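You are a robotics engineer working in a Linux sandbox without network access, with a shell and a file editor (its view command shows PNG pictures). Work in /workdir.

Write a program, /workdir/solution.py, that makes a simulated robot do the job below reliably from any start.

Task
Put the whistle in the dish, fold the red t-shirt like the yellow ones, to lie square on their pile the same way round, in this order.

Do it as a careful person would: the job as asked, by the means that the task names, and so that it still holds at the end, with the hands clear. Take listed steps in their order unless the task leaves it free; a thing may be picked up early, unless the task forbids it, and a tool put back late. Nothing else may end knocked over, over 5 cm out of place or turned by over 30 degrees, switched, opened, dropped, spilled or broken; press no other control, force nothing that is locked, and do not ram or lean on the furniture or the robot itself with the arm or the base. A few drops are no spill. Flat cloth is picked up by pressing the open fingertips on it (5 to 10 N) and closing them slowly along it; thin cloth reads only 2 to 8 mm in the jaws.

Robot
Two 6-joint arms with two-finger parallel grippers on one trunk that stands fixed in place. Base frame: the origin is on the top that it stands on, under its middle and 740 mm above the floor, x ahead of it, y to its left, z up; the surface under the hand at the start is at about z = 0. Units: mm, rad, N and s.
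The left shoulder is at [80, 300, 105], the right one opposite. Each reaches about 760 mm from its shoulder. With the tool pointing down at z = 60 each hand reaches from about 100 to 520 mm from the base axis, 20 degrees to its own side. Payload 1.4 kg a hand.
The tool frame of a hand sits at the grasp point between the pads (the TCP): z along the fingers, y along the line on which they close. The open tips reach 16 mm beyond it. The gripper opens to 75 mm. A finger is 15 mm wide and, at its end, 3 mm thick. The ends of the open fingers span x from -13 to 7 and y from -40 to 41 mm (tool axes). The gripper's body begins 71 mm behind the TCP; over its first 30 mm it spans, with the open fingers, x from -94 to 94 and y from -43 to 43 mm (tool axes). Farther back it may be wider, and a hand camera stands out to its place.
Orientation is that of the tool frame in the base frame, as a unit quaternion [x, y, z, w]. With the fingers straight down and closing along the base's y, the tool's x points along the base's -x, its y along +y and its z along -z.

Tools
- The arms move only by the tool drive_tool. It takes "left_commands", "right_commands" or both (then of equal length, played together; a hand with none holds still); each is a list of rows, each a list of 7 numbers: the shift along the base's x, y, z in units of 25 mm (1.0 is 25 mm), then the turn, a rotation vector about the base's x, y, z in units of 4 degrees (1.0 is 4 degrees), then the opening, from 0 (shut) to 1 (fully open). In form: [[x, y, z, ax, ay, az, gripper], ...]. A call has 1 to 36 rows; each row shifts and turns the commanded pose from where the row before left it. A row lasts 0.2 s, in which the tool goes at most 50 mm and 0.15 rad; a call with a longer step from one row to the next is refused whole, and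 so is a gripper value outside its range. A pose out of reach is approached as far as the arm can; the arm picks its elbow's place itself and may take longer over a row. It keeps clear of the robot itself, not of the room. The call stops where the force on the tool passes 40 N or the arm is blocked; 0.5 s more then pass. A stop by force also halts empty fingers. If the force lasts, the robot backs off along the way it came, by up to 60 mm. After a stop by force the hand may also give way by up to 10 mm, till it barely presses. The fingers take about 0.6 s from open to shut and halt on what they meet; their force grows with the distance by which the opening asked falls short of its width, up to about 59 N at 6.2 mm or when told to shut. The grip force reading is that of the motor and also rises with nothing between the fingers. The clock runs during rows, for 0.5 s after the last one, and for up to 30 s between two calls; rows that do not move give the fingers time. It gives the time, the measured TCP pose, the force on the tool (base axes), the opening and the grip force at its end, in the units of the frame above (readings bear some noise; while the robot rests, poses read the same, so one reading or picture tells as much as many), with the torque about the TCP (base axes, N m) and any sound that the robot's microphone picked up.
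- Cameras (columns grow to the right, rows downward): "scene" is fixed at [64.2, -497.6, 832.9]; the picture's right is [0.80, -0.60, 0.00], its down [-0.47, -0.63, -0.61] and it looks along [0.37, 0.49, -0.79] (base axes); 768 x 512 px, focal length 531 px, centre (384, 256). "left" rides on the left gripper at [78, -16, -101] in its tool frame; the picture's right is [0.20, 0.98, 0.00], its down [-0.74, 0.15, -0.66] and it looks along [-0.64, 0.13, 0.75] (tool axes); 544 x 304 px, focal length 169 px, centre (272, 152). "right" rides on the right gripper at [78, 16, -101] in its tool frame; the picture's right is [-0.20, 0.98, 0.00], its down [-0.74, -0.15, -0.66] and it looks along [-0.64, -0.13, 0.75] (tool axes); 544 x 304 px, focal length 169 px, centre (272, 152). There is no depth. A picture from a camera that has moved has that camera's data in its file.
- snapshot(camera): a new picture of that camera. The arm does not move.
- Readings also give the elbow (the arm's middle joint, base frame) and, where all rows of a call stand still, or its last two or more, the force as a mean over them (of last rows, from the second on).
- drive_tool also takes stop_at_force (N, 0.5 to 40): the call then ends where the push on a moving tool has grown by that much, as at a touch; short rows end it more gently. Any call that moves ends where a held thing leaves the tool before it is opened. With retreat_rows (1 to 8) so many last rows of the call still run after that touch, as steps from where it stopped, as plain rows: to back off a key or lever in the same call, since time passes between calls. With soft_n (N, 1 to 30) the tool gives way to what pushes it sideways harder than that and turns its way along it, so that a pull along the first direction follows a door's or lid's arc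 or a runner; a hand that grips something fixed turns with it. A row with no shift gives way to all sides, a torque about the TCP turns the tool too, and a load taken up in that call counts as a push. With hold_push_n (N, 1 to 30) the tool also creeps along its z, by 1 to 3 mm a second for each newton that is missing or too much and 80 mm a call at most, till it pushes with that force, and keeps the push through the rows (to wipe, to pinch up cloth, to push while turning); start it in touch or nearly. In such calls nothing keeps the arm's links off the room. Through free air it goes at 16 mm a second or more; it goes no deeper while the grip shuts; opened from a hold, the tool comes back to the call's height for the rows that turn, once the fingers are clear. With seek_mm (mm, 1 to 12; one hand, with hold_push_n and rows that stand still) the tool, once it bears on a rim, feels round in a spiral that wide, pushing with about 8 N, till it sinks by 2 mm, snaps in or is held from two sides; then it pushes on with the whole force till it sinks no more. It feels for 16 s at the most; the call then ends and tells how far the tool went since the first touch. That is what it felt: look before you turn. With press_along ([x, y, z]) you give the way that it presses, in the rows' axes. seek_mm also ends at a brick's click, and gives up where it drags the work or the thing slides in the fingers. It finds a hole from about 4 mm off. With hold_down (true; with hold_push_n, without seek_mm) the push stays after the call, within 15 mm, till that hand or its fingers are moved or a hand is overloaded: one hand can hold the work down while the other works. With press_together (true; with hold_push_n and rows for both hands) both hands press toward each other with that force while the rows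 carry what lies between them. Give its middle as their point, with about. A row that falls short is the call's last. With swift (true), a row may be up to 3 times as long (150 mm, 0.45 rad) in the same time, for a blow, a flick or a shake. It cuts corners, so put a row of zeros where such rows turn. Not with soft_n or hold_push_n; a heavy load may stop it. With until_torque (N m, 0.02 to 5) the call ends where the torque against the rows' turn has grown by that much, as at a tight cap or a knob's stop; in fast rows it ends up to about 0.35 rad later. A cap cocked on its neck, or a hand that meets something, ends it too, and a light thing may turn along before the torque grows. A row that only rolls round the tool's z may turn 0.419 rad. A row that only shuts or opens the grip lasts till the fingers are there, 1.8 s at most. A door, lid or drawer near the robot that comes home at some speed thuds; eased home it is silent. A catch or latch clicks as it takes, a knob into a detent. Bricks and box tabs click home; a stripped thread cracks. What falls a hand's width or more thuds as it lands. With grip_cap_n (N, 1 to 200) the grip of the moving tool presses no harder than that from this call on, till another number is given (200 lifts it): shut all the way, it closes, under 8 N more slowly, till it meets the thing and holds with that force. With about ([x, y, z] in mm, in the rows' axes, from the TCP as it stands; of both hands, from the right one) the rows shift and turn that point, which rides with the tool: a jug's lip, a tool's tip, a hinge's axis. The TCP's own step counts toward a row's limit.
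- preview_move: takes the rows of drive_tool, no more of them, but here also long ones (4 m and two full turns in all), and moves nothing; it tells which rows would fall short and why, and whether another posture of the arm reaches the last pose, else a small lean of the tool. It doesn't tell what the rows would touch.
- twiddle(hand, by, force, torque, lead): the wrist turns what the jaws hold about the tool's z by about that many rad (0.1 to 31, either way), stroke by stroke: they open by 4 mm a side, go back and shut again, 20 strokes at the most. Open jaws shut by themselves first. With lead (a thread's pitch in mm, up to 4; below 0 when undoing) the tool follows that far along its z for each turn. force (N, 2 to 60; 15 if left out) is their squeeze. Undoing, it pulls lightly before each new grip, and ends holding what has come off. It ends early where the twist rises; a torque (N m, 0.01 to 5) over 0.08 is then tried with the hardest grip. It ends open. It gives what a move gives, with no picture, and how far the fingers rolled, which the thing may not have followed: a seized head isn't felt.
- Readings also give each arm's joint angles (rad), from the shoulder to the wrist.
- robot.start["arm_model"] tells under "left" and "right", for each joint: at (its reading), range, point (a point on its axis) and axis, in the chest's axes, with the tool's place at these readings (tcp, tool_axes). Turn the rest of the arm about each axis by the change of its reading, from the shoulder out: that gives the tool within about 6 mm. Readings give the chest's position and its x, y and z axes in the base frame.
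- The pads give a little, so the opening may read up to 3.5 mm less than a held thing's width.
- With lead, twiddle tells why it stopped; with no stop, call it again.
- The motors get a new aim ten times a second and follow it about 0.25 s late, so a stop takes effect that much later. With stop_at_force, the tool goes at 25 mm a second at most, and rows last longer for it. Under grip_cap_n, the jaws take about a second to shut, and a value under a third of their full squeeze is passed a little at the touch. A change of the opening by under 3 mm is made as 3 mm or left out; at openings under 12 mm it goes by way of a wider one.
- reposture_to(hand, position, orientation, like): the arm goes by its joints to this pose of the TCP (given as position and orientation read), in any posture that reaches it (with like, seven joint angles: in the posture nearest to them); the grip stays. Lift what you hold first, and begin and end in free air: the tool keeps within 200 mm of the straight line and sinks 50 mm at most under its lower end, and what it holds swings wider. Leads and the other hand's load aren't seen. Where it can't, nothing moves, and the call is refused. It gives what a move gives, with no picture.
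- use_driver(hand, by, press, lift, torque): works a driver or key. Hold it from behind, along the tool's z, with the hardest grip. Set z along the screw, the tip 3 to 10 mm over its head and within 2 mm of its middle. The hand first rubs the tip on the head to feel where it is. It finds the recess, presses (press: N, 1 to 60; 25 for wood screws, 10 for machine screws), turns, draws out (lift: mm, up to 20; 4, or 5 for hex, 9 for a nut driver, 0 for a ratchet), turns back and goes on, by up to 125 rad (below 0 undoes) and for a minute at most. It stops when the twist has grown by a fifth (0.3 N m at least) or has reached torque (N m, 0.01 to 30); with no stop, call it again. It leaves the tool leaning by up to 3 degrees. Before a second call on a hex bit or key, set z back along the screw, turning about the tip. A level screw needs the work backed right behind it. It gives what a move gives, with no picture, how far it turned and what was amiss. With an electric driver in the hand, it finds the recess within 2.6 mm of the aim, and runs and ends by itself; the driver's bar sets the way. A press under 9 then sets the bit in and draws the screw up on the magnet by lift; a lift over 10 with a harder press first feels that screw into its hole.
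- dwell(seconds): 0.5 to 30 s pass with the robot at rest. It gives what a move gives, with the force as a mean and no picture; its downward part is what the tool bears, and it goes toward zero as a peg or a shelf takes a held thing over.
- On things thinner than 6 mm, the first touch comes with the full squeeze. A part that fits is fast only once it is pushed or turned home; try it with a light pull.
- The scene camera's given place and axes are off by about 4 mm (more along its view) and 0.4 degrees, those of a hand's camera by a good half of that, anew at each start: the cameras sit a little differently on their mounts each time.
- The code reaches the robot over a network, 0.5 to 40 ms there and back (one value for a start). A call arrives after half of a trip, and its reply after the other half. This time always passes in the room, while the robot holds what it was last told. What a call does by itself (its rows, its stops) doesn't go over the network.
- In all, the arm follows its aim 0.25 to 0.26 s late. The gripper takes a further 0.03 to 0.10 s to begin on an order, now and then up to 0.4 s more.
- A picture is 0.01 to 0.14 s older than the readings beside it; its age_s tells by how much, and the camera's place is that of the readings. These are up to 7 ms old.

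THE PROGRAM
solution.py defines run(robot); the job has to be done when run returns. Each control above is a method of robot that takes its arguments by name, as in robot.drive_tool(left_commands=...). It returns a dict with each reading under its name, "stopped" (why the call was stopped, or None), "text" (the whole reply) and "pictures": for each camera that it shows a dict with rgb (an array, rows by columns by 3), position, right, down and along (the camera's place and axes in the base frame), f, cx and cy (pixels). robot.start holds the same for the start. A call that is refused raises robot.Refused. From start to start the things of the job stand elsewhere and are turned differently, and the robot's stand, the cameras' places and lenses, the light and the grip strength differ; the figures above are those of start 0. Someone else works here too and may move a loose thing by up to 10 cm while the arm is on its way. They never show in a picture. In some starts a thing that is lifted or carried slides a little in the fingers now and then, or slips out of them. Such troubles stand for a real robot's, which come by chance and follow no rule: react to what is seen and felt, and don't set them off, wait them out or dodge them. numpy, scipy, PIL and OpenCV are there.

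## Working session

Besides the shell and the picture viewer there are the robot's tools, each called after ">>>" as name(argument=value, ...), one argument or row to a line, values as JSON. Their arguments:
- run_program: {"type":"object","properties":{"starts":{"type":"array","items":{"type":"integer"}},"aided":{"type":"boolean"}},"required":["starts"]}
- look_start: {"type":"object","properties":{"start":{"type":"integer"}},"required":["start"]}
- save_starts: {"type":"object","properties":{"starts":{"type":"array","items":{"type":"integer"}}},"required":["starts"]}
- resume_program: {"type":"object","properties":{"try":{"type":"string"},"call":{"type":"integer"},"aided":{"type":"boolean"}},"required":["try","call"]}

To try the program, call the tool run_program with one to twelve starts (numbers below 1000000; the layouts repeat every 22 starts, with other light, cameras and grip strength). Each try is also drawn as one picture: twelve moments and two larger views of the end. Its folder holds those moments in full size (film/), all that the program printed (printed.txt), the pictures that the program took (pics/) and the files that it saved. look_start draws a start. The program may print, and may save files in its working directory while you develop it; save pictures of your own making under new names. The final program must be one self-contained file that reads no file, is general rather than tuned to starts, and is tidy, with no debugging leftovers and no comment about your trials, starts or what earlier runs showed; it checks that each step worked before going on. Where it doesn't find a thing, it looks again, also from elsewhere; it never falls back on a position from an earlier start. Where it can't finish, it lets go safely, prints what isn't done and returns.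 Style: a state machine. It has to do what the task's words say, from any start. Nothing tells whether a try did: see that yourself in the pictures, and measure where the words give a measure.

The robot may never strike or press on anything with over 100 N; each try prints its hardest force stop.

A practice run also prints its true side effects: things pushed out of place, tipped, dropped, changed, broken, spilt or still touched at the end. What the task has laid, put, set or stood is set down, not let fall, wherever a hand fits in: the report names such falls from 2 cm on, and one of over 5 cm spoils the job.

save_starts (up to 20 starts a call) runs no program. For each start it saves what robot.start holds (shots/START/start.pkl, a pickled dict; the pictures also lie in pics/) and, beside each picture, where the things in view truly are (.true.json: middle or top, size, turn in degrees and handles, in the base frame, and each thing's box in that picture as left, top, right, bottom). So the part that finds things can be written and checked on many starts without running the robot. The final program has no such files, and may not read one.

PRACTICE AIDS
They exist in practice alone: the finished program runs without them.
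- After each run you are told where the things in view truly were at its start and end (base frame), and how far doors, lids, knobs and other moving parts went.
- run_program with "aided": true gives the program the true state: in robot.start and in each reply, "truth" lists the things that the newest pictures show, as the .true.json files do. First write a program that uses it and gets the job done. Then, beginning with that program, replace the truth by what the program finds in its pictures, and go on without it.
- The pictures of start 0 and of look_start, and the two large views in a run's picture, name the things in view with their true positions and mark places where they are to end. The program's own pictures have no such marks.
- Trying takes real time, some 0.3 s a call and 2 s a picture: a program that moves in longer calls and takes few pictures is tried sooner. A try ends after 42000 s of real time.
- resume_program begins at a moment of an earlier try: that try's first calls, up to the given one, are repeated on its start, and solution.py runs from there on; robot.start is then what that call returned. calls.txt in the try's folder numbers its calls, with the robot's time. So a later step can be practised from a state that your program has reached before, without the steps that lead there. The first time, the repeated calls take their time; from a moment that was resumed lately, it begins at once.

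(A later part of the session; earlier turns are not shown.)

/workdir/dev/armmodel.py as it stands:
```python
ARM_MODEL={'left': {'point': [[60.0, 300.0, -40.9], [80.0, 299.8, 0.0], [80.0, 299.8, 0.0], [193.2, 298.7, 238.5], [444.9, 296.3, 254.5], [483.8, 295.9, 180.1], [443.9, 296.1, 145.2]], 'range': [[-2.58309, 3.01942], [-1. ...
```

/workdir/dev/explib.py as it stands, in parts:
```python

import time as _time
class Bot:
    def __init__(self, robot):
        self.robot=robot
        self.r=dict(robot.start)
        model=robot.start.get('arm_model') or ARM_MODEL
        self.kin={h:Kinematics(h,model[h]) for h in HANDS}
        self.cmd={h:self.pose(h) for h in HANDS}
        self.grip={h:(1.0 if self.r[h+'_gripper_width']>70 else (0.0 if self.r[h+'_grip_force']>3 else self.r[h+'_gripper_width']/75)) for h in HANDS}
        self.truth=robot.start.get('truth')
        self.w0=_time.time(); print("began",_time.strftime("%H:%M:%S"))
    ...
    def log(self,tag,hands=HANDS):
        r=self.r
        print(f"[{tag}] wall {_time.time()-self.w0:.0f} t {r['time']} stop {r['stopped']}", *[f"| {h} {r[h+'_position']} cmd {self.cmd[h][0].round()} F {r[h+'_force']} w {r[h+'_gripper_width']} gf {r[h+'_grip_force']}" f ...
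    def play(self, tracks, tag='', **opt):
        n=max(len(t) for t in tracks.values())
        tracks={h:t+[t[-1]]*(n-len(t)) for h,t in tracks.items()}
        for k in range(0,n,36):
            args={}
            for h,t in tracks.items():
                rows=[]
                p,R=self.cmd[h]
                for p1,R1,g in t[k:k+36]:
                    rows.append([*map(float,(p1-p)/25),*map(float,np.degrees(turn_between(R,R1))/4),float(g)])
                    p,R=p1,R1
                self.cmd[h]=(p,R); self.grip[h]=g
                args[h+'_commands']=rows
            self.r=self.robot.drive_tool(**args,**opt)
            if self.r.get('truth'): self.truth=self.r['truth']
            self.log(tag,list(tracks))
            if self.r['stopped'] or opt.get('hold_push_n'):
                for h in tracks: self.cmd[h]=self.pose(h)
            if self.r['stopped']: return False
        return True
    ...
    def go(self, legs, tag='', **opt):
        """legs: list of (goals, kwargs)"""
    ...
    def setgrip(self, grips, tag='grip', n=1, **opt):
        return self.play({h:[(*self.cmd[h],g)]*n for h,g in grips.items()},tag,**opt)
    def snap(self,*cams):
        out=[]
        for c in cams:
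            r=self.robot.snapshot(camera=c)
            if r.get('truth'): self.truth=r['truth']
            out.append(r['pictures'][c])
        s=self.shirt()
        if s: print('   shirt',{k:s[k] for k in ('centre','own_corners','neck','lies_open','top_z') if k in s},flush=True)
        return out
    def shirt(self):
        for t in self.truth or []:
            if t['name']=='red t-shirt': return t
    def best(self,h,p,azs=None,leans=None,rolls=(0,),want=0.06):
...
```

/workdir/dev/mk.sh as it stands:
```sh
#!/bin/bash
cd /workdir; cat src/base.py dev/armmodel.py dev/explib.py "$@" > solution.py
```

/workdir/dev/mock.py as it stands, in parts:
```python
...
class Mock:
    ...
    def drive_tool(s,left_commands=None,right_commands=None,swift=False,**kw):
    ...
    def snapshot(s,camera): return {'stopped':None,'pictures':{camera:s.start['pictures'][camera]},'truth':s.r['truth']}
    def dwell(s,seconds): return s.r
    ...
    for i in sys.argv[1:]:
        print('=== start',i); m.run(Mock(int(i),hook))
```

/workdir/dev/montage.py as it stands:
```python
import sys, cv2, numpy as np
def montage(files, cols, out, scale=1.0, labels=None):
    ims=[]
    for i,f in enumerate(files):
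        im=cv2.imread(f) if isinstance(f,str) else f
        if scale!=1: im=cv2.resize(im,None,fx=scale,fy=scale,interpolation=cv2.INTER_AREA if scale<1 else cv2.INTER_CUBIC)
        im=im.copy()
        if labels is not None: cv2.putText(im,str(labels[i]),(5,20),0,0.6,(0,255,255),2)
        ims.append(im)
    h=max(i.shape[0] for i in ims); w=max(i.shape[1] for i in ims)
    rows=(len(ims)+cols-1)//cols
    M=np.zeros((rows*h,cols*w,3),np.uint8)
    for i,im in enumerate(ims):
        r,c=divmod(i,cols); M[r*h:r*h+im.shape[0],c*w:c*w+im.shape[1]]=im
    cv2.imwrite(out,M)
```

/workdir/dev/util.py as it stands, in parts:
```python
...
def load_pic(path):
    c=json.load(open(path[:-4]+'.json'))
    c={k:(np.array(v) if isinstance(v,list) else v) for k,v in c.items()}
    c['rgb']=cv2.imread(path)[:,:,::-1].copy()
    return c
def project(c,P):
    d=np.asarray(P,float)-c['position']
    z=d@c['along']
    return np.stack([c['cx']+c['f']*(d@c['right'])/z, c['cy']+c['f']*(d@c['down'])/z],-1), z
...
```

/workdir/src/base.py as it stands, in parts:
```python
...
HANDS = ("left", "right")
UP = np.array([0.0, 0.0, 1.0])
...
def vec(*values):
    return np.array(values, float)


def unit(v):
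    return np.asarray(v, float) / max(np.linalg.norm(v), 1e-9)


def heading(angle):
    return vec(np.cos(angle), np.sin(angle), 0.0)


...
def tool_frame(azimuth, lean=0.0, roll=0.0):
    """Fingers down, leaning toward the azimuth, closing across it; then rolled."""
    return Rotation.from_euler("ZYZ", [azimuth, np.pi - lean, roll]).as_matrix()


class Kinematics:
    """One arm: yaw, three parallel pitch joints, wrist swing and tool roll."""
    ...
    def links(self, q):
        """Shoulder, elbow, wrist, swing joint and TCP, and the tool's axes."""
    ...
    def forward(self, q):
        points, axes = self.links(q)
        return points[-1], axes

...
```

View /workdir/dev/m0.png

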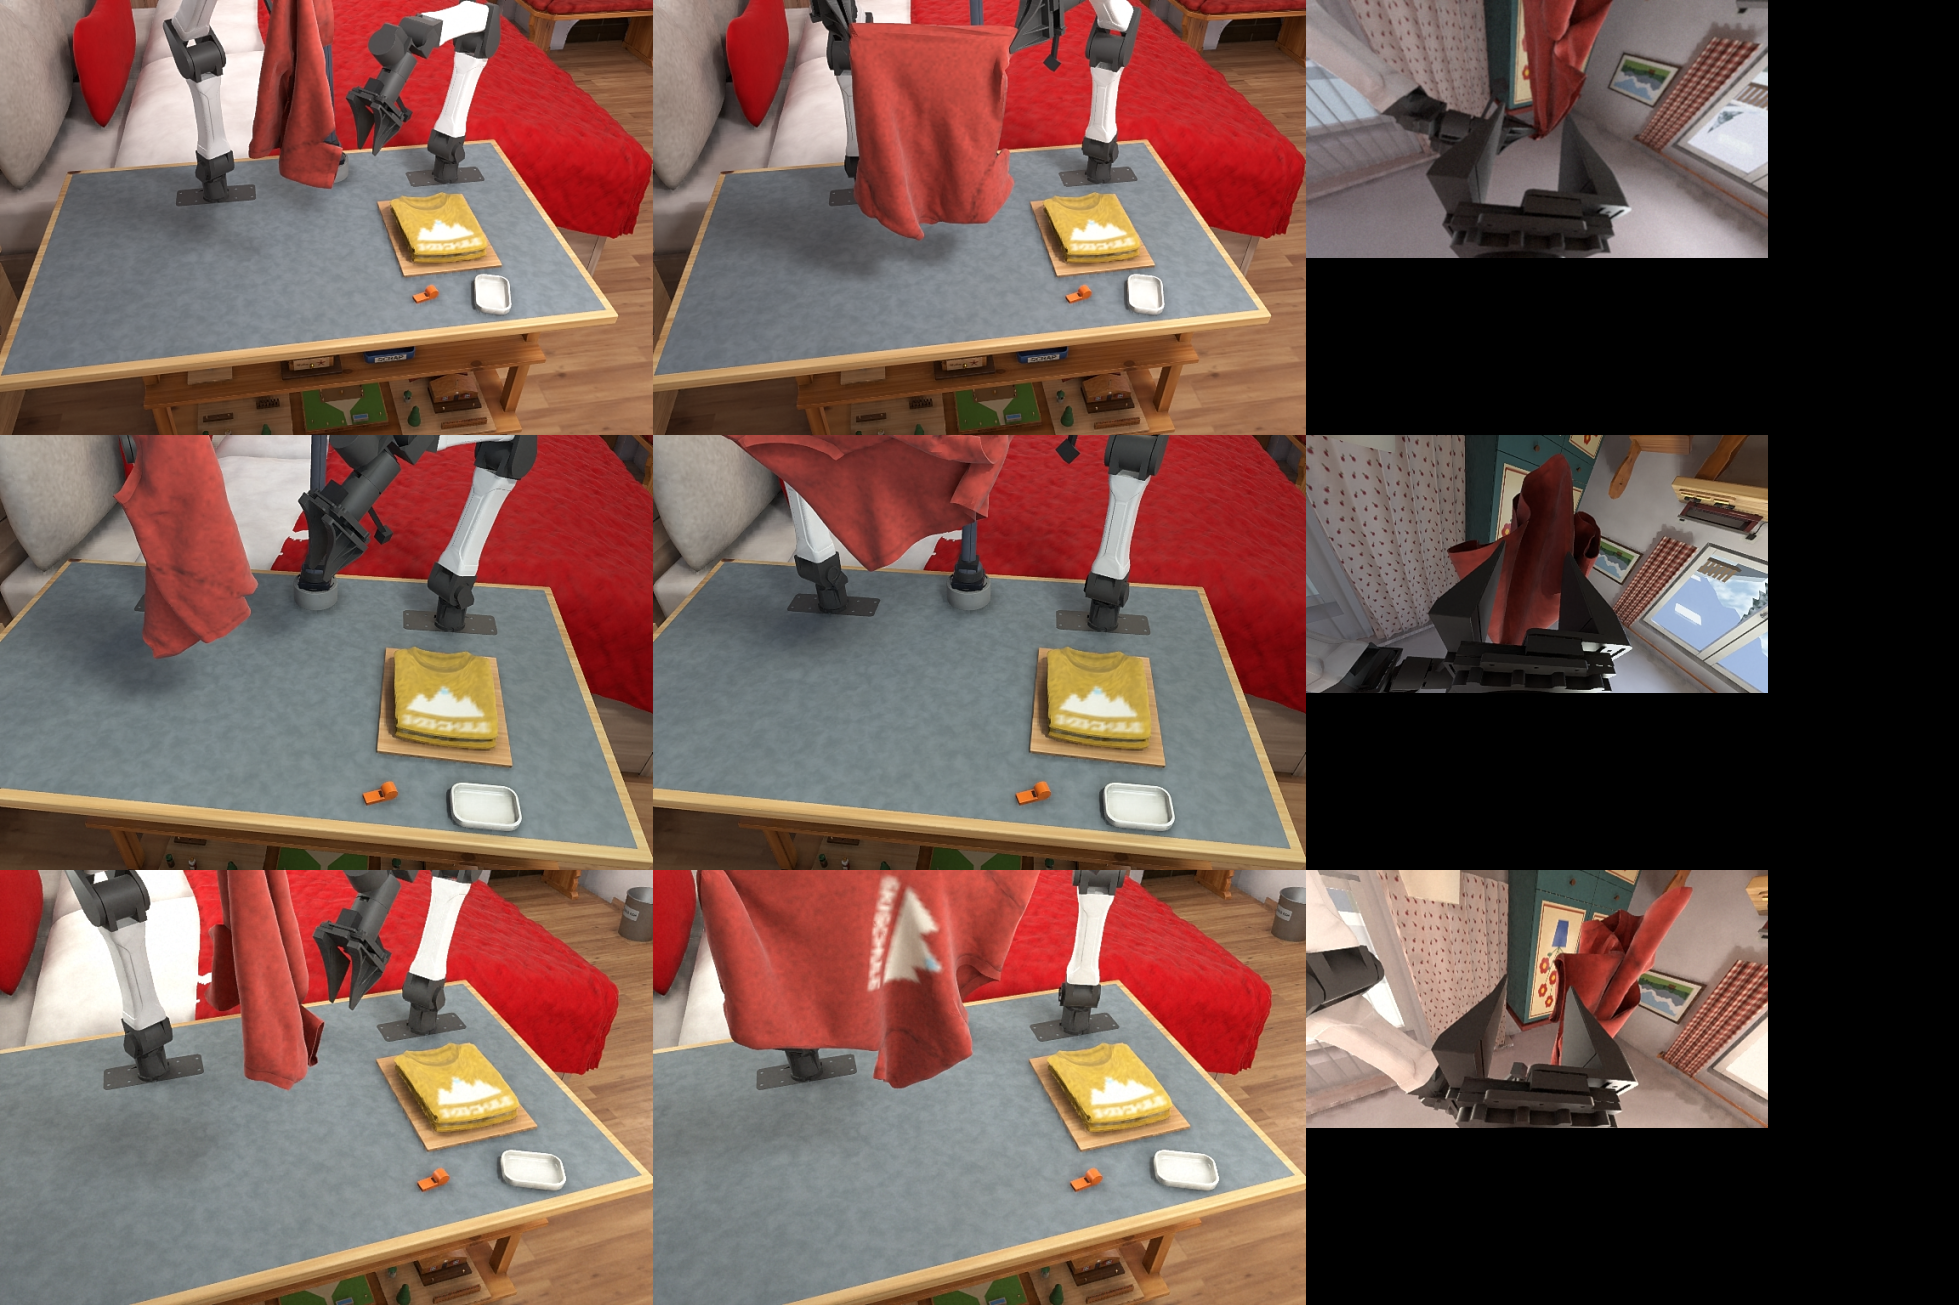

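```bash
cd /workdir; python3 - <<'E'
s=open('dev/explib.py').read()
s=s.replace("import time as _time","import time as _time, builtins as _b\n_LOG=[]\ndef print(*a,**k):\n    if not _LOG: _LOG.append(open('log.txt','w'))\n    k['flush']=True; _b.print(*a,file=_LOG[0],**k)\n")
s=s.replace("""        s=self.shirt()
        if s: print('   shirt',{k:s[k] for k in ('centre','own_corners','neck','lies_open','top_z') if k in s},flush=True)""","""        s=self.shirt()
        if s: print('   snap',cams,'call',self.n,{k:s[k] for k in ('own_corners','neck','lies_open','top_z') if k in s},flush=True)""")
s=s.replace("            r=self.robot.snapshot(camera=c)","            r=self.robot.snapshot(camera=c); self.n+=1")
s=s.replace("            self.r=self.robot.drive_tool(**args,**opt)","            self.r=self.robot.drive_tool(**args,**opt); self.n+=1")
s=s.replace("        self.robot=robot\n","        self.robot=robot; self.n=0\n")
s=s.replace('print(f"[{tag}] wall','print(f"[{self.n} {tag}] wall')
open('dev/explib.py','w').write(s)
E
cat > dev/views.py <<'E'
import sys; sys.path[:0]=['/workdir/src','/workdir/dev']
from base import *; from armmodel import ARM_MODEL
CAM={'left':(vec(78,-16,-100.3),vec(.203,.979,0),vec(-.643,.133,.754)),'right':(vec(77.7,14.8,-100.5),vec(-.203,.979,0),vec(-.643,-.133,.754))}
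def cam(h,p,R):
    o,r,a=CAM[h]; return p+R@o,R@r,R@np.cross(a,r),R@a
def visible(h,p,R,P):
    o,r,d,a=cam(h,p,R); D=P-o; z=D@a; u=272+169*(D@r)/z; v=152+169*(D@d)/z
    ok=(z>0)&(u>5)&(u<539)&(v>5)&(v<299)
    cx=272
    ok&=~((v>112)&(abs(u-cx)<20+ (v-112)*1.3)&(abs(u-cx)<150))
    dist=np.linalg.norm(D,axis=1); sinel=-D[:,2]/dist
    return ok, sinel, dist
if __name__=='__main__':
    X,Y=np.meshgrid(np.linspace(110,540,9),np.linspace(-520,20,11)); P=np.stack([X.ravel(),Y.ravel(),0*X.ravel()],1)
    rng=np.random.default_rng(0)
    for h in HANDS:
        k=Kinematics(h,ARM_MODEL[h]); res=[]
        for i in range(60000):
            q=rng.uniform(k.low+.06,k.high-.06); q[0]=rng.uniform(-1.7,1.7); q[2]=rng.uniform(k.low[2]+.06,2)
            pts,R=k.links(q)
            if pts[-1][2]<150: continue
            ok,se,dist=visible(h,pts[-1],R,P)
            res.append((np.mean(ok*np.clip(se,0,1)**1.5),ok.mean(),q,pts[-1],cam(h,pts[-1],R)[0],R[:,2]))
        res.sort(key=lambda x:-x[0])
        for r in res[:8]: print(h,round(r[0],2),round(r[1],2),r[2].round(2),r[3].round(),r[4].round(),r[5].round(2))
E
python3 dev/views.py
```

```text
left 0.62 0.91 [-1.44 -0.36  0.91  1.18 -0.5   1.97] [201. 114. 578.] [205. 237. 613.] [ 0.59 -0.79 -0.14]
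left 0.61 0.87 [-0.06 -0.13  0.91  1.29  0.9  -1.87] [299. 128. 524.] [218. 169. 614.] [ 0.49 -0.82 -0.3 ]
left 0.61 0.82 [-0.16 -0.21  0.81  1.34  0.55 -1.87] [276. 140. 542.] [176. 149. 622.] [ 0.7  -0.64 -0.31]
left 0.6 0.88 [-1.27 -0.37  1.07  1.01 -0.33  1.97] [224.  84. 562.] [229. 207. 595.] [ 0.59 -0.8  -0.14]
left 0.59 0.72 [-1.55  0.44  0.57  1.34 -0.57  1.96] [ 193. -153.  402.] [203. -73. 502.] [ 0.55 -0.59 -0.59]
left 0.59 0.78 [-0.53 -0.04  1.28  0.84  0.57 -1.77] [332.  -7. 420.] [249.  34. 508.] [ 0.36 -0.84 -0.41]
left 0.58 0.81 [-0.95 -0.36  1.26  0.8   0.11 -1.86] [194.   7. 532.] [ 87.  56. 584.] [ 0.48 -0.87 -0.13]
left 0.58 0.86 [-1.64 -0.12  0.62  1.26 -0.61 -1.67] [100.  12. 573.] [-18.  54. 603.] [ 0.52 -0.84 -0.15]
right 0.56 0.71 [ 0.48 -0.66  1.26  1.45 -0.2   1.43] [ 156. -165.  438.] [  41. -160.  494.] [ 0.68  0.58 -0.46]
right 0.54 0.67 [-0.16 -0.51  1.22  1.44 -0.56  1.22] [ 235. -203.  442.] [ 125. -173.  500.] [ 0.78  0.41 -0.46]
right 0.51 0.59 [ 0.31 -0.13  1.16  1.47 -0.33  1.34] [ 305. -124.  363.] [ 222. -105.  458.] [ 0.44  0.48 -0.76]
right 0.49 0.55 [ 0.16 -0.12  1.21  1.45 -0.28  1.51] [ 343. -167.  349.] [ 277. -129.  452.] [ 0.5   0.35 -0.79]
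right 0.49 0.58 [-0.87  0.09  0.93  1.45 -0.82  1.62] [ 382. -446.  427.] [ 326. -411.  536.] [ 0.83  0.15 -0.53]
right 0.48 0.67 [-0.12 -0.68  1.47  1.34 -0.07 -1.75] [ 252. -354.  404.] [ 162. -430.  453.] [ 0.85 -0.03 -0.53]
right 0.48 0.7 [ 0.74 -0.53  1.45  1.36  0.18  1.31] [ 217. -140.  359.] [ 103. -115.  410.] [ 0.67  0.37 -0.65]
right 0.47 0.56 [-0.12 -0.07  1.1   1.45 -0.57  0.94] [ 351. -215.  377.] [ 250. -197.  453.] [ 0.58  0.47 -0.66]
```

```bash
cd /workdir; python3 - <<'E'
import sys; sys.path.insert(0,'dev')
from util import *
def feats(rgb):
    l=np.log(rgb.astype('f4')+8); return l[...,0]-l[...,1], l[...,1]-l[...,2], l[...,1]
rows=[]
for i in range(0,40,3):
  for cam in ['scene','right']:
    c=load_pic(f'shots/{i}/pics/000_{cam}.png'); T={t['name']:t for t in json.load(open(f'shots/{i}/pics/000_scene.true.json'))['things'] if 'centre' in t}
    a,b,g=feats(cv2.blur(c['rgb'],(3,3)))
    def samp(P):
        uv,z=project(c,P); uv=uv.astype(int); H,W=a.shape; ok=(z>0)&(uv[:,0]>=0)&(uv[:,0]<W)&(uv[:,1]>=0)&(uv[:,1]<H); uv=uv[ok]
        if len(uv)==0: return '-'
        return '%5.2f %5.2f %4.1f'%tuple(np.median(x[uv[:,1],uv[:,0]]) for x in (a,b,g))
    rng=np.random.default_rng(0); J=lambda s: rng.uniform(-1,1,(200,3))*s
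    print(i,cam[:1],'table',samp(np.array([330,-80,0])+J([150,80,0])),'| red',samp(np.array(T['red t-shirt']['centre'])+[0,0,20]+J([50,50,0])),'| whi',samp(np.array(T['whistle']['centre'])+J([3,3,0])),'| yel',samp(np.array(T['folded yellow t-shirt']['centre'])+[-40,0,10]+J([40,60,0])),'| floor',samp(np.array([750,0,0])+J([60,300,0])),'| bed',samp(np.array([-250,200,0])+J([60,100,0])))
E
```

```text
0 s table  0.05  0.01  5.0 | red  0.92  0.12  4.0 | whi  0.41  0.29  5.0 | yel  0.26  0.80  5.1 | floor  0.37  0.38  4.8 | bed  1.53 -0.06  3.9
0 r table -0.05 -0.02  5.2 | red  0.85  0.10  4.2 | whi - | yel - | floor  0.39  0.33  4.1 | bed -
3 s table -0.05 -0.01  5.1 | red  0.83  0.10  4.3 | whi -0.04 -0.01  5.1 | yel  0.20  0.83  5.2 | floor  0.38  0.34  4.2 | bed -
3 r table -0.05 -0.02  5.1 | red  0.86  0.10  4.2 | whi  0.51  0.55  5.0 | yel - | floor  0.31  0.20  4.2 | bed -
6 s table -0.06 -0.01  5.0 | red  0.87  0.11  3.9 | whi  0.33  0.21  5.1 | yel  0.19  0.80  5.0 | floor  0.31  0.36  4.8 | bed  1.43 -0.13  3.9
6 r table -0.04  0.03  5.1 | red  0.87  0.14  4.2 | whi - | yel - | floor  0.36  0.31  4.3 | bed -
9 s table  0.02  0.03  4.8 | red  0.95  0.15  4.0 | whi  0.62  0.62  4.7 | yel  0.24  0.76  5.1 | floor  0.35  0.36  4.8 | bed  1.57 -0.06  3.7
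9 r table -0.05 -0.00  5.3 | red  0.85  0.13  4.5 | whi - | yel - | floor  0.36  0.30  4.4 | bed -
12 s table -0.02 -0.03  4.4 | red  0.83  0.08  4.2 | whi  0.48  0.31  4.6 | yel  0.19  0.76  5.0 | floor  0.31  0.32  4.5 | bed  1.48 -0.11  3.8
12 r table -0.06 -0.05  5.1 | red  0.83  0.07  4.3 | whi - | yel - | floor  0.40  0.31  4.1 | bed -
15 s table -0.04 -0.03  4.9 | red  0.81  0.07  3.9 | whi -0.03 -0.03  5.0 | yel  0.19  0.72  4.9 | floor  0.04  0.01  4.0 | bed  1.49 -0.08  3.6
15 r table -0.04 -0.02  5.1 | red  0.87  0.10  4.2 | whi - | yel - | floor  0.27  0.16  4.2 | bed -
18 s table  0.01  0.00  5.4 | red  0.87  0.12  4.1 | whi  0.76  0.74  4.5 | yel  0.21  0.78  5.1 | floor  0.32  0.33  4.9 | bed  1.46 -0.06  3.9
18 r table -0.11 -0.06  5.2 | red  0.79  0.08  4.4 | whi - | yel - | floor  0.35  0.30  4.3 | bed -
21 s table  0.01  0.04  4.5 | red  0.84  0.15  4.3 | whi  0.58  0.67  4.7 | yel  0.16  0.74  5.2 | floor  0.29  0.37  4.6 | bed  1.34 -0.14  4.0
21 r table -0.03  0.01  5.1 | red  0.84  0.12  4.4 | whi - | yel - | floor  0.37  0.24  4.2 | bed -
24 s table -0.06 -0.02  4.9 | red  0.82  0.11  4.3 | whi  0.61  0.74  4.9 | yel  0.18  0.69  5.0 | floor  0.31  0.32  4.5 | bed  1.37 -0.06  3.9
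24 r table -0.05 -0.02  5.2 | red  0.84  0.10  4.3 | whi - | yel - | floor  0.37  0.32  4.3 | bed -
27 s table -0.06 -0.01  5.0 | red  0.87  0.14  4.1 | whi  0.71  0.59  4.5 | yel  0.19  0.73  5.2 | floor  0.32  0.34  4.8 | bed  1.52 -0.04  3.9
27 r table -0.07 -0.04  5.2 | red  0.80  0.10  4.3 | whi - | yel - | floor  0.35  0.28  4.4 | bed -
30 s table -0.03  0.03  5.0 | red  0.89  0.17  4.1 | whi  0.45  0.35  5.1 | yel  0.23  0.90  5.0 | floor  0.36  0.41  4.6 | bed  1.59 -0.02  3.8
30 r table -0.05  0.02  5.1 | red  0.85  0.16  4.4 | whi - | yel - | floor  0.36  0.35  4.2 | bed -
33 s table -0.06 -0.01  5.2 | red  0.84  0.08  4.1 | whi  0.13  0.18  5.4 | yel  0.18  0.80  5.0 | floor  0.29  0.38  5.0 | bed  1.47 -0.09  3.9
33 r table -0.06 -0.01  5.3 | red  0.83  0.09  4.3 | whi - | yel - | floor  0.25  0.18  4.3 | bed -
36 s table -0.03 -0.04  4.9 | red  0.83  0.08  4.0 | whi  0.47  0.48  5.0 | yel  0.16  0.76  4.9 | floor  0.28  0.37  4.7 | bed  1.50 -0.10  3.7
36 r table -0.09 -0.02  5.0 | red  0.83  0.11  4.1 | whi - | yel - | floor  0.33  0.30  4.1 | bed -
39 s table -0.03  0.00  4.9 | red  0.91  0.15  4.0 | whi  0.70  0.68  4.2 | yel  0.22  0.69  5.1 | floor  0.34  0.34  4.8 | bed  1.48 -0.02  3.8
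39 r table -0.01  0.01  5.1 | red  0.85  0.14  4.3 | whi - | yel - | floor  0.32  0.17  4.3 | bed -
```

```bash
cd /workdir; python3 - <<'E'
import json
L={}
for i in range(22):
    T={t['name']:t for t in json.load(open(f'shots/{i}/pics/000_scene.true.json'))['things'] if 'centre' in t}
    L[tuple(int(v) for v in T['red t-shirt']['centre'][:2])]=i
open('dev/armmodel.py','a').write('LAYOUTS='+repr(L)+'\n')
E
cat >> dev/explib.py <<'E'

def layout(b):
    c=np.array(b.shirt()['centre'][:2]); return LAYOUTS[min(LAYOUTS,key=lambda k:np.linalg.norm(c-k))]
def xproject(c,P):
    d=np.asarray(P,float)-c['position']; z=d@c['along']
    return np.stack([c['cx']+c['f']*(d@c['right'])/z, c['cy']+c['f']*(d@c['down'])/z],-1), z
def xred(c,z=3):
    X,Y=np.meshgrid(np.arange(60,620,2.),np.arange(-700,200,2.),indexing='ij')
    uv,d=xproject(c,np.stack([X,Y,0*X+z],-1)); uv[d<1]=-10
    im=cv2.remap(c['rgb'],(uv[...,0]-.5).astype('f4'),(uv[...,1]-.5).astype('f4'),cv2.INTER_LINEAR)
    l=np.log(im.astype('f4')+8); a=l[...,0]-l[...,1]; bb=l[...,1]-l[...,2]
    m=ndimage.binary_opening((a-bb>.35)&(a>.45)&(a<1.3))
    lab,n=ndimage.label(m)
    if n==0: return np.zeros((0,2))
    m=lab==1+np.argmax(np.bincount(lab.ravel())[1:])
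    return np.stack([X[m],Y[m]],1)
FAST=dict(joint=True,step=100,ang=.3)
VIEWQ={'left':vec(-1.44,-0.36,0.91,1.18,-0.5,1.97),'right':vec(-0.16,-0.51,1.22,1.44,-0.56,1.22)}
def look(b,hands=HANDS):
    b.go([({h:(*b.kin[h].forward(VIEWQ[h]),None) for h in hands},FAST)],'view',swift=True)
    return b.snap('scene',*hands)
def pinch(b,targets,g=0.5,push=6,rows=4,above=70):
    """targets: hand->(p,R)"""
    b.go([({h:(vec(p[0],p[1],15)-R[:,2]*above,R,g) for h,(p,R) in targets.items()},FAST)],'above',swift=True)
    b.snap(*targets)
    b.go([({h:(vec(p[0],p[1],16),R,g) for h,(p,R) in targets.items()},dict(step=30))],'down')
    b.play({h:[(*b.cmd[h],g)]*2+[(*b.cmd[h],g*(1-k/rows)) for k in range(1,rows+1)] for h in targets},'pinch',hold_push_n=push)
    b.snap(*targets)
E
cat > dev/exp3.py <<'E'
def lay(b,yl,yr,x0,x1,z0,step,z1=30):
    legs=[]
    def pose(h,x,z):
        p=vec(x,yl if h=='left' else yr,z); return (p,b.best(h,p,leans=np.radians(np.arange(20,131,5)),want=.1),0)
    b.go([({h:pose(h,x0,z0+50) for h in HANDS},dict(joint=True))],'start')
    b.snap('scene')
    for s in np.linspace(0,1,5):
        legs.append(({h:pose(h,x0+(x1-x0)*s,z0+(z1-z0)*s) for h in HANDS},dict(step=step,ang=.4)))
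    b.go(legs,'lay',swift=True)
    b.snap('scene')
    b.setgrip({h:.4 for h in HANDS})
    b.go([({h:(b.cmd[h][0]-b.cmd[h][1][:,2]*60+UP*40,b.cmd[h][1],None) for h in HANDS},{})],'off')
    look(b)

def run(robot):
    b=Bot(robot)
    s=b.shirt(); c=np.array(s['centre']); oc=np.array(s['own_corners']); n=layout(b)
    kind,step={20:('hem',45),5:('hem',90),6:('hem',135),2:('hem',65),4:('side',45),0:('side',90),15:('side',60),17:('side',130),8:('chain',50),7:('chain',90),16:('chain',50),21:('chain',90)}[n]
    print(n,kind,step)
    look(b)
    if kind=='chain': p=c+vec(0,0,35)
    else:
        p=oc[0]+unit((c-oc[0])*vec(1,1,0))*3; p[2]=oc[0][2]+3
    R=b.best('right',p+vec(0,0,100))
    L=tool_frame(-0.9,np.radians(50)); pl=b.kin['left'].base+heading(-0.7)*250+vec(0,0,250)
    b.go([({'right':(p+vec(0,0,110),R,0.4),'left':(pl,L,0.5)},FAST)],'over',swift=True)
    b.go([({'right':(p,R,0.4)},{})],'down')
    b.setgrip({'right':0},grip_cap_n=200)
    if kind=='chain':
        for it in range(3):
            p,R=b.cmd['right']
            last=it==2
            y0,y1=(-30,-560) if last else (-450,40)
            top=vec(330,y0,560); Rt=b.best('right',top)
            b.go([({'right':(p+vec(0,0,80),R,0)},{}),({'right':(top,Rt,0)},FAST)],'lift',swift=True)
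            b.snap('scene')
            z0=560-min(min(q[2] for q in b.shirt()['own_corners']),b.shirt()['neck'][2])
            legs=[]
            for s in np.linspace(0,1,5):
                q=vec(330,y0+(y1-y0)*s,z0+(40-z0)*s); legs.append(({'right':(q,b.best('right',q,leans=np.radians(np.arange(20,131,5)),want=.1),0)},dict(step=step,ang=.4)))
            b.go(legs,'lay',swift=True)
            b.setgrip({'right':.5})
            b.go([({'right':(b.cmd['right'][0]+UP*100,b.cmd['right'][1],None)},dict(joint=True))],'off')
            pics=look(b)
            P=xred(pics[0]); d=vec(0,np.sign(y0-y1))
            tip=P[np.argmax(P@d)]; near=P[np.linalg.norm(P-tip,axis=1)<30].mean(0)
            print('tip',tip,near)
            if it==1: break
            q=vec(*near,15)
            pinch(b,{'right':(q,b.best('right',q+UP*70))})
        return
    top=vec(380,-120,620); Rt=b.best('right',top)
    b.go([({'right':(p+vec(0,0,100),R,0)},{}),({'right':(top,Rt,0)},FAST)],'lift',swift=True)
    robot.dwell(seconds=1); b.n+=1
    b.snap('scene','left')
    j=1 if kind=='hem' else 3
    q=np.array(b.shirt()['own_corners'][j]); q[2]+=8
    Rl=b.best('left',q,leans=np.radians([80,90,70,100,60,50,40]))
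    b.go([({'left':(q-Rl[:,2]*90,Rl,0.7)},FAST)],'pre',swift=True)
    b.snap('scene','left')
    q=np.array(b.shirt()['own_corners'][j]); q[2]+=8
    b.go([({'left':(q+Rl[:,2]*3,Rl,0.7)},{})],'in')
    b.snap('left')
    b.setgrip({'left':0},grip_cap_n=200)
    yc=-110 if kind=='hem' else -220
    w=130 if kind=='hem' else 170
    for k in range(8):
        pr=vec(380,yc-w,500); pl=vec(380,yc+w,500)
        b.go([({'right':(pr,b.best('right',pr),0),'left':(pl,b.best('left',pl),0)},dict(joint=True))],'spread')
        F=(b.r['right_force'][1]-b.r['left_force'][1])/2
        if F>4: break
        w+=15
    b.snap('scene')
    w=(b.pose('left')[0][1]-b.pose('right')[0][1])/2+3
    if kind=='hem': lay(b,yc+w,yc-w,600,170,400,step)
    else: lay(b,yc+w,yc-w,580,150,400,step)
E
dev/mk.sh dev/exp3.py; sed -i "s/print('=== start',i); m.run(Mock(int(i),hook))/print('=== start',i); m.run(Mock(int(i),hook))\n    print(open('log.txt').read())/" dev/mock.py; python3 dev/mock.py 20 26 8 | grep -E "WARN|===|Error|Trace"
```

```text
=== start 20
=== start 26
=== start 8
```

>>> run_program(
  starts=[20,27,28,24,4,22,37,39,8,29,16,21],
  aided=true,
)

```text
start 20: the program ran to its end; ended at 32 s after 36 calls; force stops 0; side effects: none; picture: runs/006_start20/film.png
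truly, at the start (base frame, mm): whistle middle [525.0, 163.0, 11.0], turned 112.0 degrees; dish top [531.0, 320.0, 4.0], turned 90.0 degrees; red t-shirt middle [366.0, -228.0, 28.0], its own corners (two of the hem, then the upper outer ends) [[368.0, -168.0, 36.0], [391.0, -220.0, 1.0], [358.0, -282.0, 1.0], [324.0, -129.0, 15.0]], the middle of its top edge [306.0, -230.0, 2.0], 20% lying open; folded yellow t-shirt middle [309.0, 268.0, 39.0], turned 88.0 degrees; folded yellow t-shirt middle [306.0, 273.0, 18.0], turned 88.0 degrees; laundry board middle [308.0, 269.0, 4.0], turned 88.0 degrees; dish middle [531.0, 320.0, 9.0], turned 90.0 degrees
truly, at the end (base frame, mm): whistle middle [525.0, 163.0, 11.0], turned 112.0 degrees; dish top [531.0, 320.0, 4.0], turned 90.0 degrees; red t-shirt middle [484.0, -347.0, 4.0], its own corners (two of the hem, then the upper outer ends) [[218.0, -324.0, 2.0], [390.0, -305.0, 2.0], [635.0, -342.0, -84.0], [557.0, -288.0, 19.0]], the middle of its top edge [603.0, -397.0, -46.0], 30% lying open

start 27: the program ran to its end; ended at 28 s after 32 calls; force stops 0; side effects: none; picture: runs/006_start27/film.png
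truly, at the start (base frame, mm): whistle middle [491.0, 132.0, 11.0], turned 98.0 degrees; dish top [517.0, 302.0, 4.0], turned 66.0 degrees; red t-shirt middle [437.0, -344.0, 28.0], its own corners (two of the hem, then the upper outer ends) [[448.0, -285.0, 36.0], [462.0, -340.0, 1.0], [420.0, -396.0, 1.0], [411.0, -239.0, 15.0]], the middle of its top edge [377.0, -337.0, 2.0], 20% lying open; folded yellow t-shirt middle [291.0, 261.0, 39.0], turned 90.0 degrees; folded yellow t-shirt middle [288.0, 264.0, 18.0], turned 89.0 degrees; laundry board middle [290.0, 262.0, 4.0], turned 90.0 degrees; dish middle [517.0, 302.0, 9.0], turned 66.0 degrees
truly, at the end (base frame, mm): whistle middle [491.0, 132.0, 11.0], turned 98.0 degrees; dish top [517.0, 302.0, 4.0], turned 66.0 degrees; red t-shirt middle [418.0, -140.0, 6.0], its own corners (two of the hem, then the upper outer ends) [[206.0, -309.0, 2.0], [246.0, -149.0, 20.0], [483.0, 77.0, 4.0], [564.0, -310.0, 2.0]], the middle of its top edge [600.0, -109.0, -4.0], 81% lying open

start 28: the program ran to its end; ended at 31 s after 30 calls; force stops 0; side effects: none; picture: runs/006_start28/film.png
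truly, at the start (base frame, mm): whistle middle [499.0, 132.0, 11.0], turned 83.0 degrees; dish top [516.0, 255.0, 4.0], turned 113.0 degrees; red t-shirt middle [355.0, -298.0, 28.0], its own corners (two of the hem, then the upper outer ends) [[345.0, -239.0, 36.0], [377.0, -286.0, 1.0], [357.0, -352.0, 1.0], [295.0, -209.0, 15.0]], the middle of its top edge [296.0, -312.0, 2.0], 20% lying open; folded yellow t-shirt middle [288.0, 255.0, 39.0], turned 92.0 degrees; folded yellow t-shirt middle [282.0, 256.0, 18.0], turned 92.0 degrees; laundry board middle [286.0, 256.0, 4.0], turned 92.0 degrees; dish middle [516.0, 255.0, 9.0], turned 113.0 degrees
truly, at the end (base frame, mm): whistle middle [499.0, 132.0, 11.0], turned 83.0 degrees; dish top [516.0, 255.0, 4.0], turned 113.0 degrees; red t-shirt middle [334.0, -49.0, 12.0], its own corners (two of the hem, then the upper outer ends) [[198.0, -245.0, 12.0], [249.0, 12.0, 39.0], [309.0, 23.0, 1.0], [542.0, -163.0, 7.0]], the middle of its top edge [458.0, 27.0, 2.0], 57% lying open

start 24: the program ran to its end; ended at 36 s after 36 calls; force stops 0; side effects: none; picture: runs/006_start24/film.png
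truly, at the start (base frame, mm): whistle middle [513.0, 158.0, 11.0], turned 81.0 degrees; dish top [521.0, 288.0, 4.0], turned 81.0 degrees; red t-shirt middle [371.0, -285.0, 28.0], its own corners (two of the hem, then the upper outer ends) [[361.0, -226.0, 36.0], [393.0, -272.0, 1.0], [374.0, -339.0, 1.0], [310.0, -196.0, 15.0]], the middle of its top edge [312.0, -300.0, 2.0], 20% lying open; folded yellow t-shirt middle [292.0, 261.0, 39.0], turned 83.0 degrees; folded yellow t-shirt middle [290.0, 271.0, 18.0], turned 82.0 degrees; laundry board middle [291.0, 263.0, 4.0], turned 82.0 degrees; dish middle [521.0, 288.0, 9.0], turned 81.0 degrees
truly, at the end (base frame, mm): whistle middle [513.0, 158.0, 11.0], turned 81.0 degrees; dish top [521.0, 288.0, 4.0], turned 81.0 degrees; red t-shirt middle [479.0, -360.0, 8.0], its own corners (two of the hem, then the upper outer ends) [[233.0, -323.0, 11.0], [377.0, -301.0, 1.0], [614.0, -355.0, -78.0], [569.0, -294.0, 1.0]], the middle of its top edge [560.0, -380.0, 2.0], 37% lying open

start 4: the program ran to its end; ended at 36 s after 33 calls; force stops 0; side effects: none; picture: runs/006_start4/film.png
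truly, at the start (base frame, mm): whistle middle [488.0, 130.0, 11.0], turned 105.0 degrees; dish top [506.0, 265.0, 4.0], turned -18.0 degrees; red t-shirt middle [401.0, -391.0, 28.0], its own corners (two of the hem, then the upper outer ends) [[405.0, -331.0, 36.0], [426.0, -384.0, 1.0], [391.0, -445.0, 1.0], [363.0, -290.0, 15.0]], the middle of its top edge [341.0, -391.0, 2.0], 20% lying open; dish middle [506.0, 265.0, 9.0], turned -18.0 degrees; folded yellow t-shirt middle [289.0, 207.0, 39.0], turned 91.0 degrees; folded yellow t-shirt middle [285.0, 209.0, 18.0], turned 90.0 degrees; laundry board middle [288.0, 208.0, 4.0], turned 91.0 degrees
truly, at the end (base frame, mm): whistle middle [488.0, 130.0, 11.0], turned 105.0 degrees; dish top [506.0, 265.0, 4.0], turned -18.0 degrees; red t-shirt middle [336.0, -274.0, 6.0], its own corners (two of the hem, then the upper outer ends) [[182.0, -421.0, 21.0], [413.0, -406.0, 18.0], [545.0, -257.0, 1.0], [207.0, -232.0, 28.0]], the middle of its top edge [381.0, -85.0, 2.0], 79% lying open

start 22: the program ran to its end; ended at 32 s after 36 calls; force stops 0; side effects: none; picture: runs/006_start22/film.png
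truly, at the start (base frame, mm): whistle middle [472.0, 152.0, 11.0], turned 66.0 degrees; dish top [505.0, 248.0, 4.0], turned -170.0 degrees; red t-shirt middle [394.0, -366.0, 28.0], its own corners (two of the hem, then the upper outer ends) [[420.0, -312.0, 36.0], [419.0, -369.0, 1.0], [364.0, -412.0, 1.0], [396.0, -258.0, 15.0]], the middle of its top edge [337.0, -343.0, 2.0], 20% lying open; folded yellow t-shirt middle [282.0, 242.0, 39.0], turned 86.0 degrees; folded yellow t-shirt middle [279.0, 248.0, 18.0], turned 86.0 degrees; dish middle [505.0, 248.0, 9.0], turned -170.0 degrees; laundry board middle [281.0, 244.0, 4.0], turned 86.0 degrees
truly, at the end (base frame, mm): whistle middle [472.0, 152.0, 11.0], turned 66.0 degrees; dish top [505.0, 248.0, 4.0], turned -170.0 degrees; red t-shirt middle [396.0, -506.0, 14.0], its own corners (two of the hem, then the upper outer ends) [[141.0, -445.0, 11.0], [344.0, -401.0, 2.0], [608.0, -486.0, -9.0], [493.0, -438.0, 7.0]], the middle of its top edge [436.0, -547.0, 1.0], 41% lying open

start 37: the program ran to its end; ended at 30 s after 33 calls; force stops 0; side effects: none; picture: runs/006_start37/film.png
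truly, at the start (base frame, mm): whistle middle [513.0, 160.0, 11.0], turned 110.0 degrees; dish top [523.0, 291.0, 4.0], turned 91.0 degrees; red t-shirt middle [409.0, -349.0, 28.0], its own corners (two of the hem, then the upper outer ends) [[401.0, -289.0, 36.0], [432.0, -337.0, 1.0], [409.0, -404.0, 1.0], [352.0, -258.0, 15.0]], the middle of its top edge [350.0, -361.0, 2.0], 20% lying open; dish middle [523.0, 291.0, 9.0], turned 91.0 degrees; folded yellow t-shirt middle [285.0, 182.0, 39.0], turned 83.0 degrees; folded yellow t-shirt middle [283.0, 191.0, 18.0], turned 82.0 degrees; laundry board middle [284.0, 183.0, 4.0], turned 82.0 degrees
truly, at the end (base frame, mm): whistle middle [513.0, 160.0, 11.0], turned 110.0 degrees; dish top [523.0, 291.0, 4.0], turned 91.0 degrees; red t-shirt middle [345.0, -209.0, 8.0], its own corners (two of the hem, then the upper outer ends) [[183.0, -392.0, 4.0], [408.0, -371.0, 2.0], [488.0, -181.0, 1.0], [237.0, -67.0, 14.0]], the middle of its top edge [382.0, -44.0, 2.0], 75% lying open

start 39: the program ran to its end; ended at 28 s after 32 calls; force stops 0; side effects: none; picture: runs/006_start39/film.png
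truly, at the start (base frame, mm): whistle middle [532.0, 151.0, 11.0], turned 69.0 degrees; dish top [520.0, 258.0, 4.0], turned 89.0 degrees; red t-shirt middle [416.0, -367.0, 28.0], its own corners (two of the hem, then the upper outer ends) [[412.0, -307.0, 36.0], [439.0, -357.0, 1.0], [413.0, -421.0, 1.0], [365.0, -272.0, 15.0]], the middle of its top edge [356.0, -375.0, 2.0], 20% lying open; folded yellow t-shirt middle [299.0, 209.0, 39.0], turned 82.0 degrees; folded yellow t-shirt middle [297.0, 219.0, 18.0], turned 81.0 degrees; dish middle [520.0, 258.0, 9.0], turned 89.0 degrees; laundry board middle [298.0, 211.0, 4.0], turned 82.0 degrees
truly, at the end (base frame, mm): whistle middle [532.0, 151.0, 11.0], turned 69.0 degrees; dish top [520.0, 258.0, 4.0], turned 89.0 degrees; red t-shirt middle [312.0, -271.0, 7.0], its own corners (two of the hem, then the upper outer ends) [[227.0, -449.0, 16.0], [403.0, -494.0, 13.0], [510.0, -244.0, 1.0], [105.0, -174.0, 16.0]], the middle of its top edge [343.0, -89.0, 2.0], 81% lying open

start 8: the program ran to its end; ended at 39 s after 30 calls; force stops 0; side effects: none; picture: runs/006_start8/film.png
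truly, at the start (base frame, mm): whistle middle [510.0, 130.0, 11.0], turned 76.0 degrees; dish top [491.0, 267.0, 4.0], turned -97.0 degrees; red t-shirt middle [363.0, -368.0, 28.0], its own corners (two of the hem, then the upper outer ends) [[357.0, -308.0, 36.0], [386.0, -357.0, 1.0], [361.0, -422.0, 1.0], [309.0, -275.0, 15.0]], the middle of its top edge [303.0, -378.0, 2.0], 20% lying open; dish middle [491.0, 267.0, 9.0], turned -97.0 degrees; folded yellow t-shirt middle [282.0, 194.0, 39.0], turned 79.0 degrees; folded yellow t-shirt middle [280.0, 204.0, 18.0], turned 79.0 degrees; laundry board middle [281.0, 196.0, 4.0], turned 79.0 degrees
truly, at the end (base frame, mm): whistle middle [510.0, 130.0, 11.0], turned 76.0 degrees; dish top [491.0, 267.0, 4.0], turned -97.0 degrees; red t-shirt middle [340.0, -161.0, 13.0], its own corners (two of the hem, then the upper outer ends) [[446.0, -363.0, 2.0], [398.0, -278.0, 30.0], [378.0, 77.0, 17.0], [307.0, -312.0, 14.0]], the middle of its top edge [335.0, -56.0, 29.0], 37% lying open

start 29: the program ran to its end; ended at 32 s after 30 calls; force stops 0; side effects: none; picture: runs/006_start29/film.png
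truly, at the start (base frame, mm): whistle middle [497.0, 100.0, 11.0], turned 84.0 degrees; dish top [506.0, 302.0, 4.0], turned 89.0 degrees; red t-shirt middle [384.0, -338.0, 28.0], its own corners (two of the hem, then the upper outer ends) [[385.0, -278.0, 36.0], [409.0, -330.0, 1.0], [377.0, -392.0, 1.0], [341.0, -240.0, 15.0]], the middle of its top edge [324.0, -342.0, 2.0], 20% lying open; folded yellow t-shirt middle [293.0, 225.0, 39.0], turned 89.0 degrees; dish middle [506.0, 302.0, 9.0], turned 89.0 degrees; folded yellow t-shirt middle [290.0, 230.0, 18.0], turned 88.0 degrees; laundry board middle [292.0, 227.0, 4.0], turned 88.0 degrees
truly, at the end (base frame, mm): dish top [506.0, 302.0, 4.0], turned 89.0 degrees; red t-shirt middle [337.0, -220.0, 15.0], its own corners (two of the hem, then the upper outer ends) [[348.0, -407.0, 2.0], [407.0, -290.0, 47.0], [329.0, 21.0, 17.0], [263.0, -291.0, 1.0]], the middle of its top edge [345.0, -181.0, 2.0], 33% lying open

start 16: the program ran to its end; ended at 48 s after 30 calls; force stops 0; side effects: none; picture: runs/006_start16/film.png
truly, at the start (base frame, mm): whistle middle [514.0, 116.0, 11.0], turned 83.0 degrees; dish top [521.0, 293.0, 4.0], turned 102.0 degrees; red t-shirt middle [303.0, -384.0, 28.0], its own corners (two of the hem, then the upper outer ends) [[305.0, -324.0, 36.0], [328.0, -376.0, 1.0], [295.0, -438.0, 1.0], [262.0, -285.0, 15.0]], the middle of its top edge [243.0, -386.0, 2.0], 20% lying open; folded yellow t-shirt middle [296.0, 243.0, 39.0], turned 89.0 degrees; folded yellow t-shirt middle [293.0, 247.0, 18.0], turned 88.0 degrees; laundry board middle [295.0, 244.0, 4.0], turned 88.0 degrees; dish middle [521.0, 293.0, 9.0], turned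 102.0 degrees
truly, at the end (base frame, mm): dish top [521.0, 293.0, 4.0], turned 102.0 degrees; red t-shirt middle [339.0, -176.0, 11.0], its own corners (two of the hem, then the upper outer ends) [[322.0, -394.0, 4.0], [405.0, -245.0, 2.0], [408.0, 58.0, 7.0], [374.0, -359.0, 9.0]], the middle of its top edge [279.0, -115.0, 17.0], 37% lying open

start 21: the program ran to its end; ended at 32 s after 30 calls; force stops 0; side effects: none; picture: runs/006_start21/film.png
truly, at the start (base frame, mm): whistle middle [483.0, 165.0, 11.0], turned 97.0 degrees; dish top [510.0, 302.0, 4.0], turned 168.0 degrees; red t-shirt middle [359.0, -272.0, 28.0], its own corners (two of the hem, then the upper outer ends) [[376.0, -214.0, 36.0], [385.0, -271.0, 1.0], [338.0, -322.0, 1.0], [343.0, -165.0, 15.0]], the middle of its top edge [300.0, -259.0, 2.0], 20% lying open; folded yellow t-shirt middle [292.0, 282.0, 39.0], turned 92.0 degrees; folded yellow t-shirt middle [286.0, 284.0, 18.0], turned 91.0 degrees; laundry board middle [291.0, 284.0, 4.0], turned 92.0 degrees; dish middle [510.0, 302.0, 9.0], turned 168.0 degrees
truly, at the end (base frame, mm): whistle middle [483.0, 165.0, 11.0], turned 97.0 degrees; dish top [510.0, 302.0, 4.0], turned 168.0 degrees; red t-shirt middle [345.0, -158.0, 14.0], its own corners (two of the hem, then the upper outer ends) [[292.0, 52.0, 8.0], [375.0, -127.0, 2.0], [421.0, -368.0, 1.0], [248.0, -225.0, 4.0]], the middle of its top edge [301.0, -300.0, 3.0], 39% lying open
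```

```bash
cd /workdir/runs; for d in 006*; do echo == $d $(head -2 $d/log.txt); grep wall $d/log.txt | tail -1 | cut -c1-40; done
```

```text
== 006_start16 began 18:29:05 16 chain 50
[27 view] wall 839 t 48.2 stop None | le
== 006_start20 began 18:29:39 20 hem 45
[33 view] wall 532 t 31.5 stop None | ri
== 006_start21 began 18:29:03 21 chain 90
[27 view] wall 369 t 31.9 stop None | le
== 006_start22 began 18:29:05 0 side 90
[33 view] wall 524 t 31.9 stop None | ri
== 006_start24 began 18:29:00 2 hem 65
[33 view] wall 604 t 35.8 stop None | ri
== 006_start27 began 18:29:06 5 hem 90
[29 view] wall 486 t 27.7 stop None | ri
== 006_start28 began 18:29:43 6 hem 135
[27 view] wall 513 t 31.1 stop None | ri
== 006_start29 began 18:29:05 7 chain 90
[27 view] wall 506 t 31.8 stop None | ri
== 006_start37 began 18:29:40 15 side 60
[30 view] wall 444 t 29.9 stop None | le
== 006_start39 began 18:29:42 17 side 130
[29 view] wall 422 t 28.2 stop None | le
== 006_start4 began 18:29:42 4 side 45
[30 view] wall 629 t 35.5 stop None | ri
== 006_start8 began 18:29:42 8 chain 50
[27 view] wall 662 t 39.2 stop None | ri
```

```bash
cd /workdir; python3 -c "
import sys; sys.path.insert(0,'dev')
from util import *
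S=[20,27,28,24,4,22,37,39,8,29,16,21]
montage([top(load_pic(sorted(glob.glob(f'runs/006_start{i}/pics/*_scene.png'))[-1]),x0=20,x1=660,y0=-620,y1=180,res=1.7) for i in S],4,'dev/m0.png',1,S)
"
```

```text
(no output)
```

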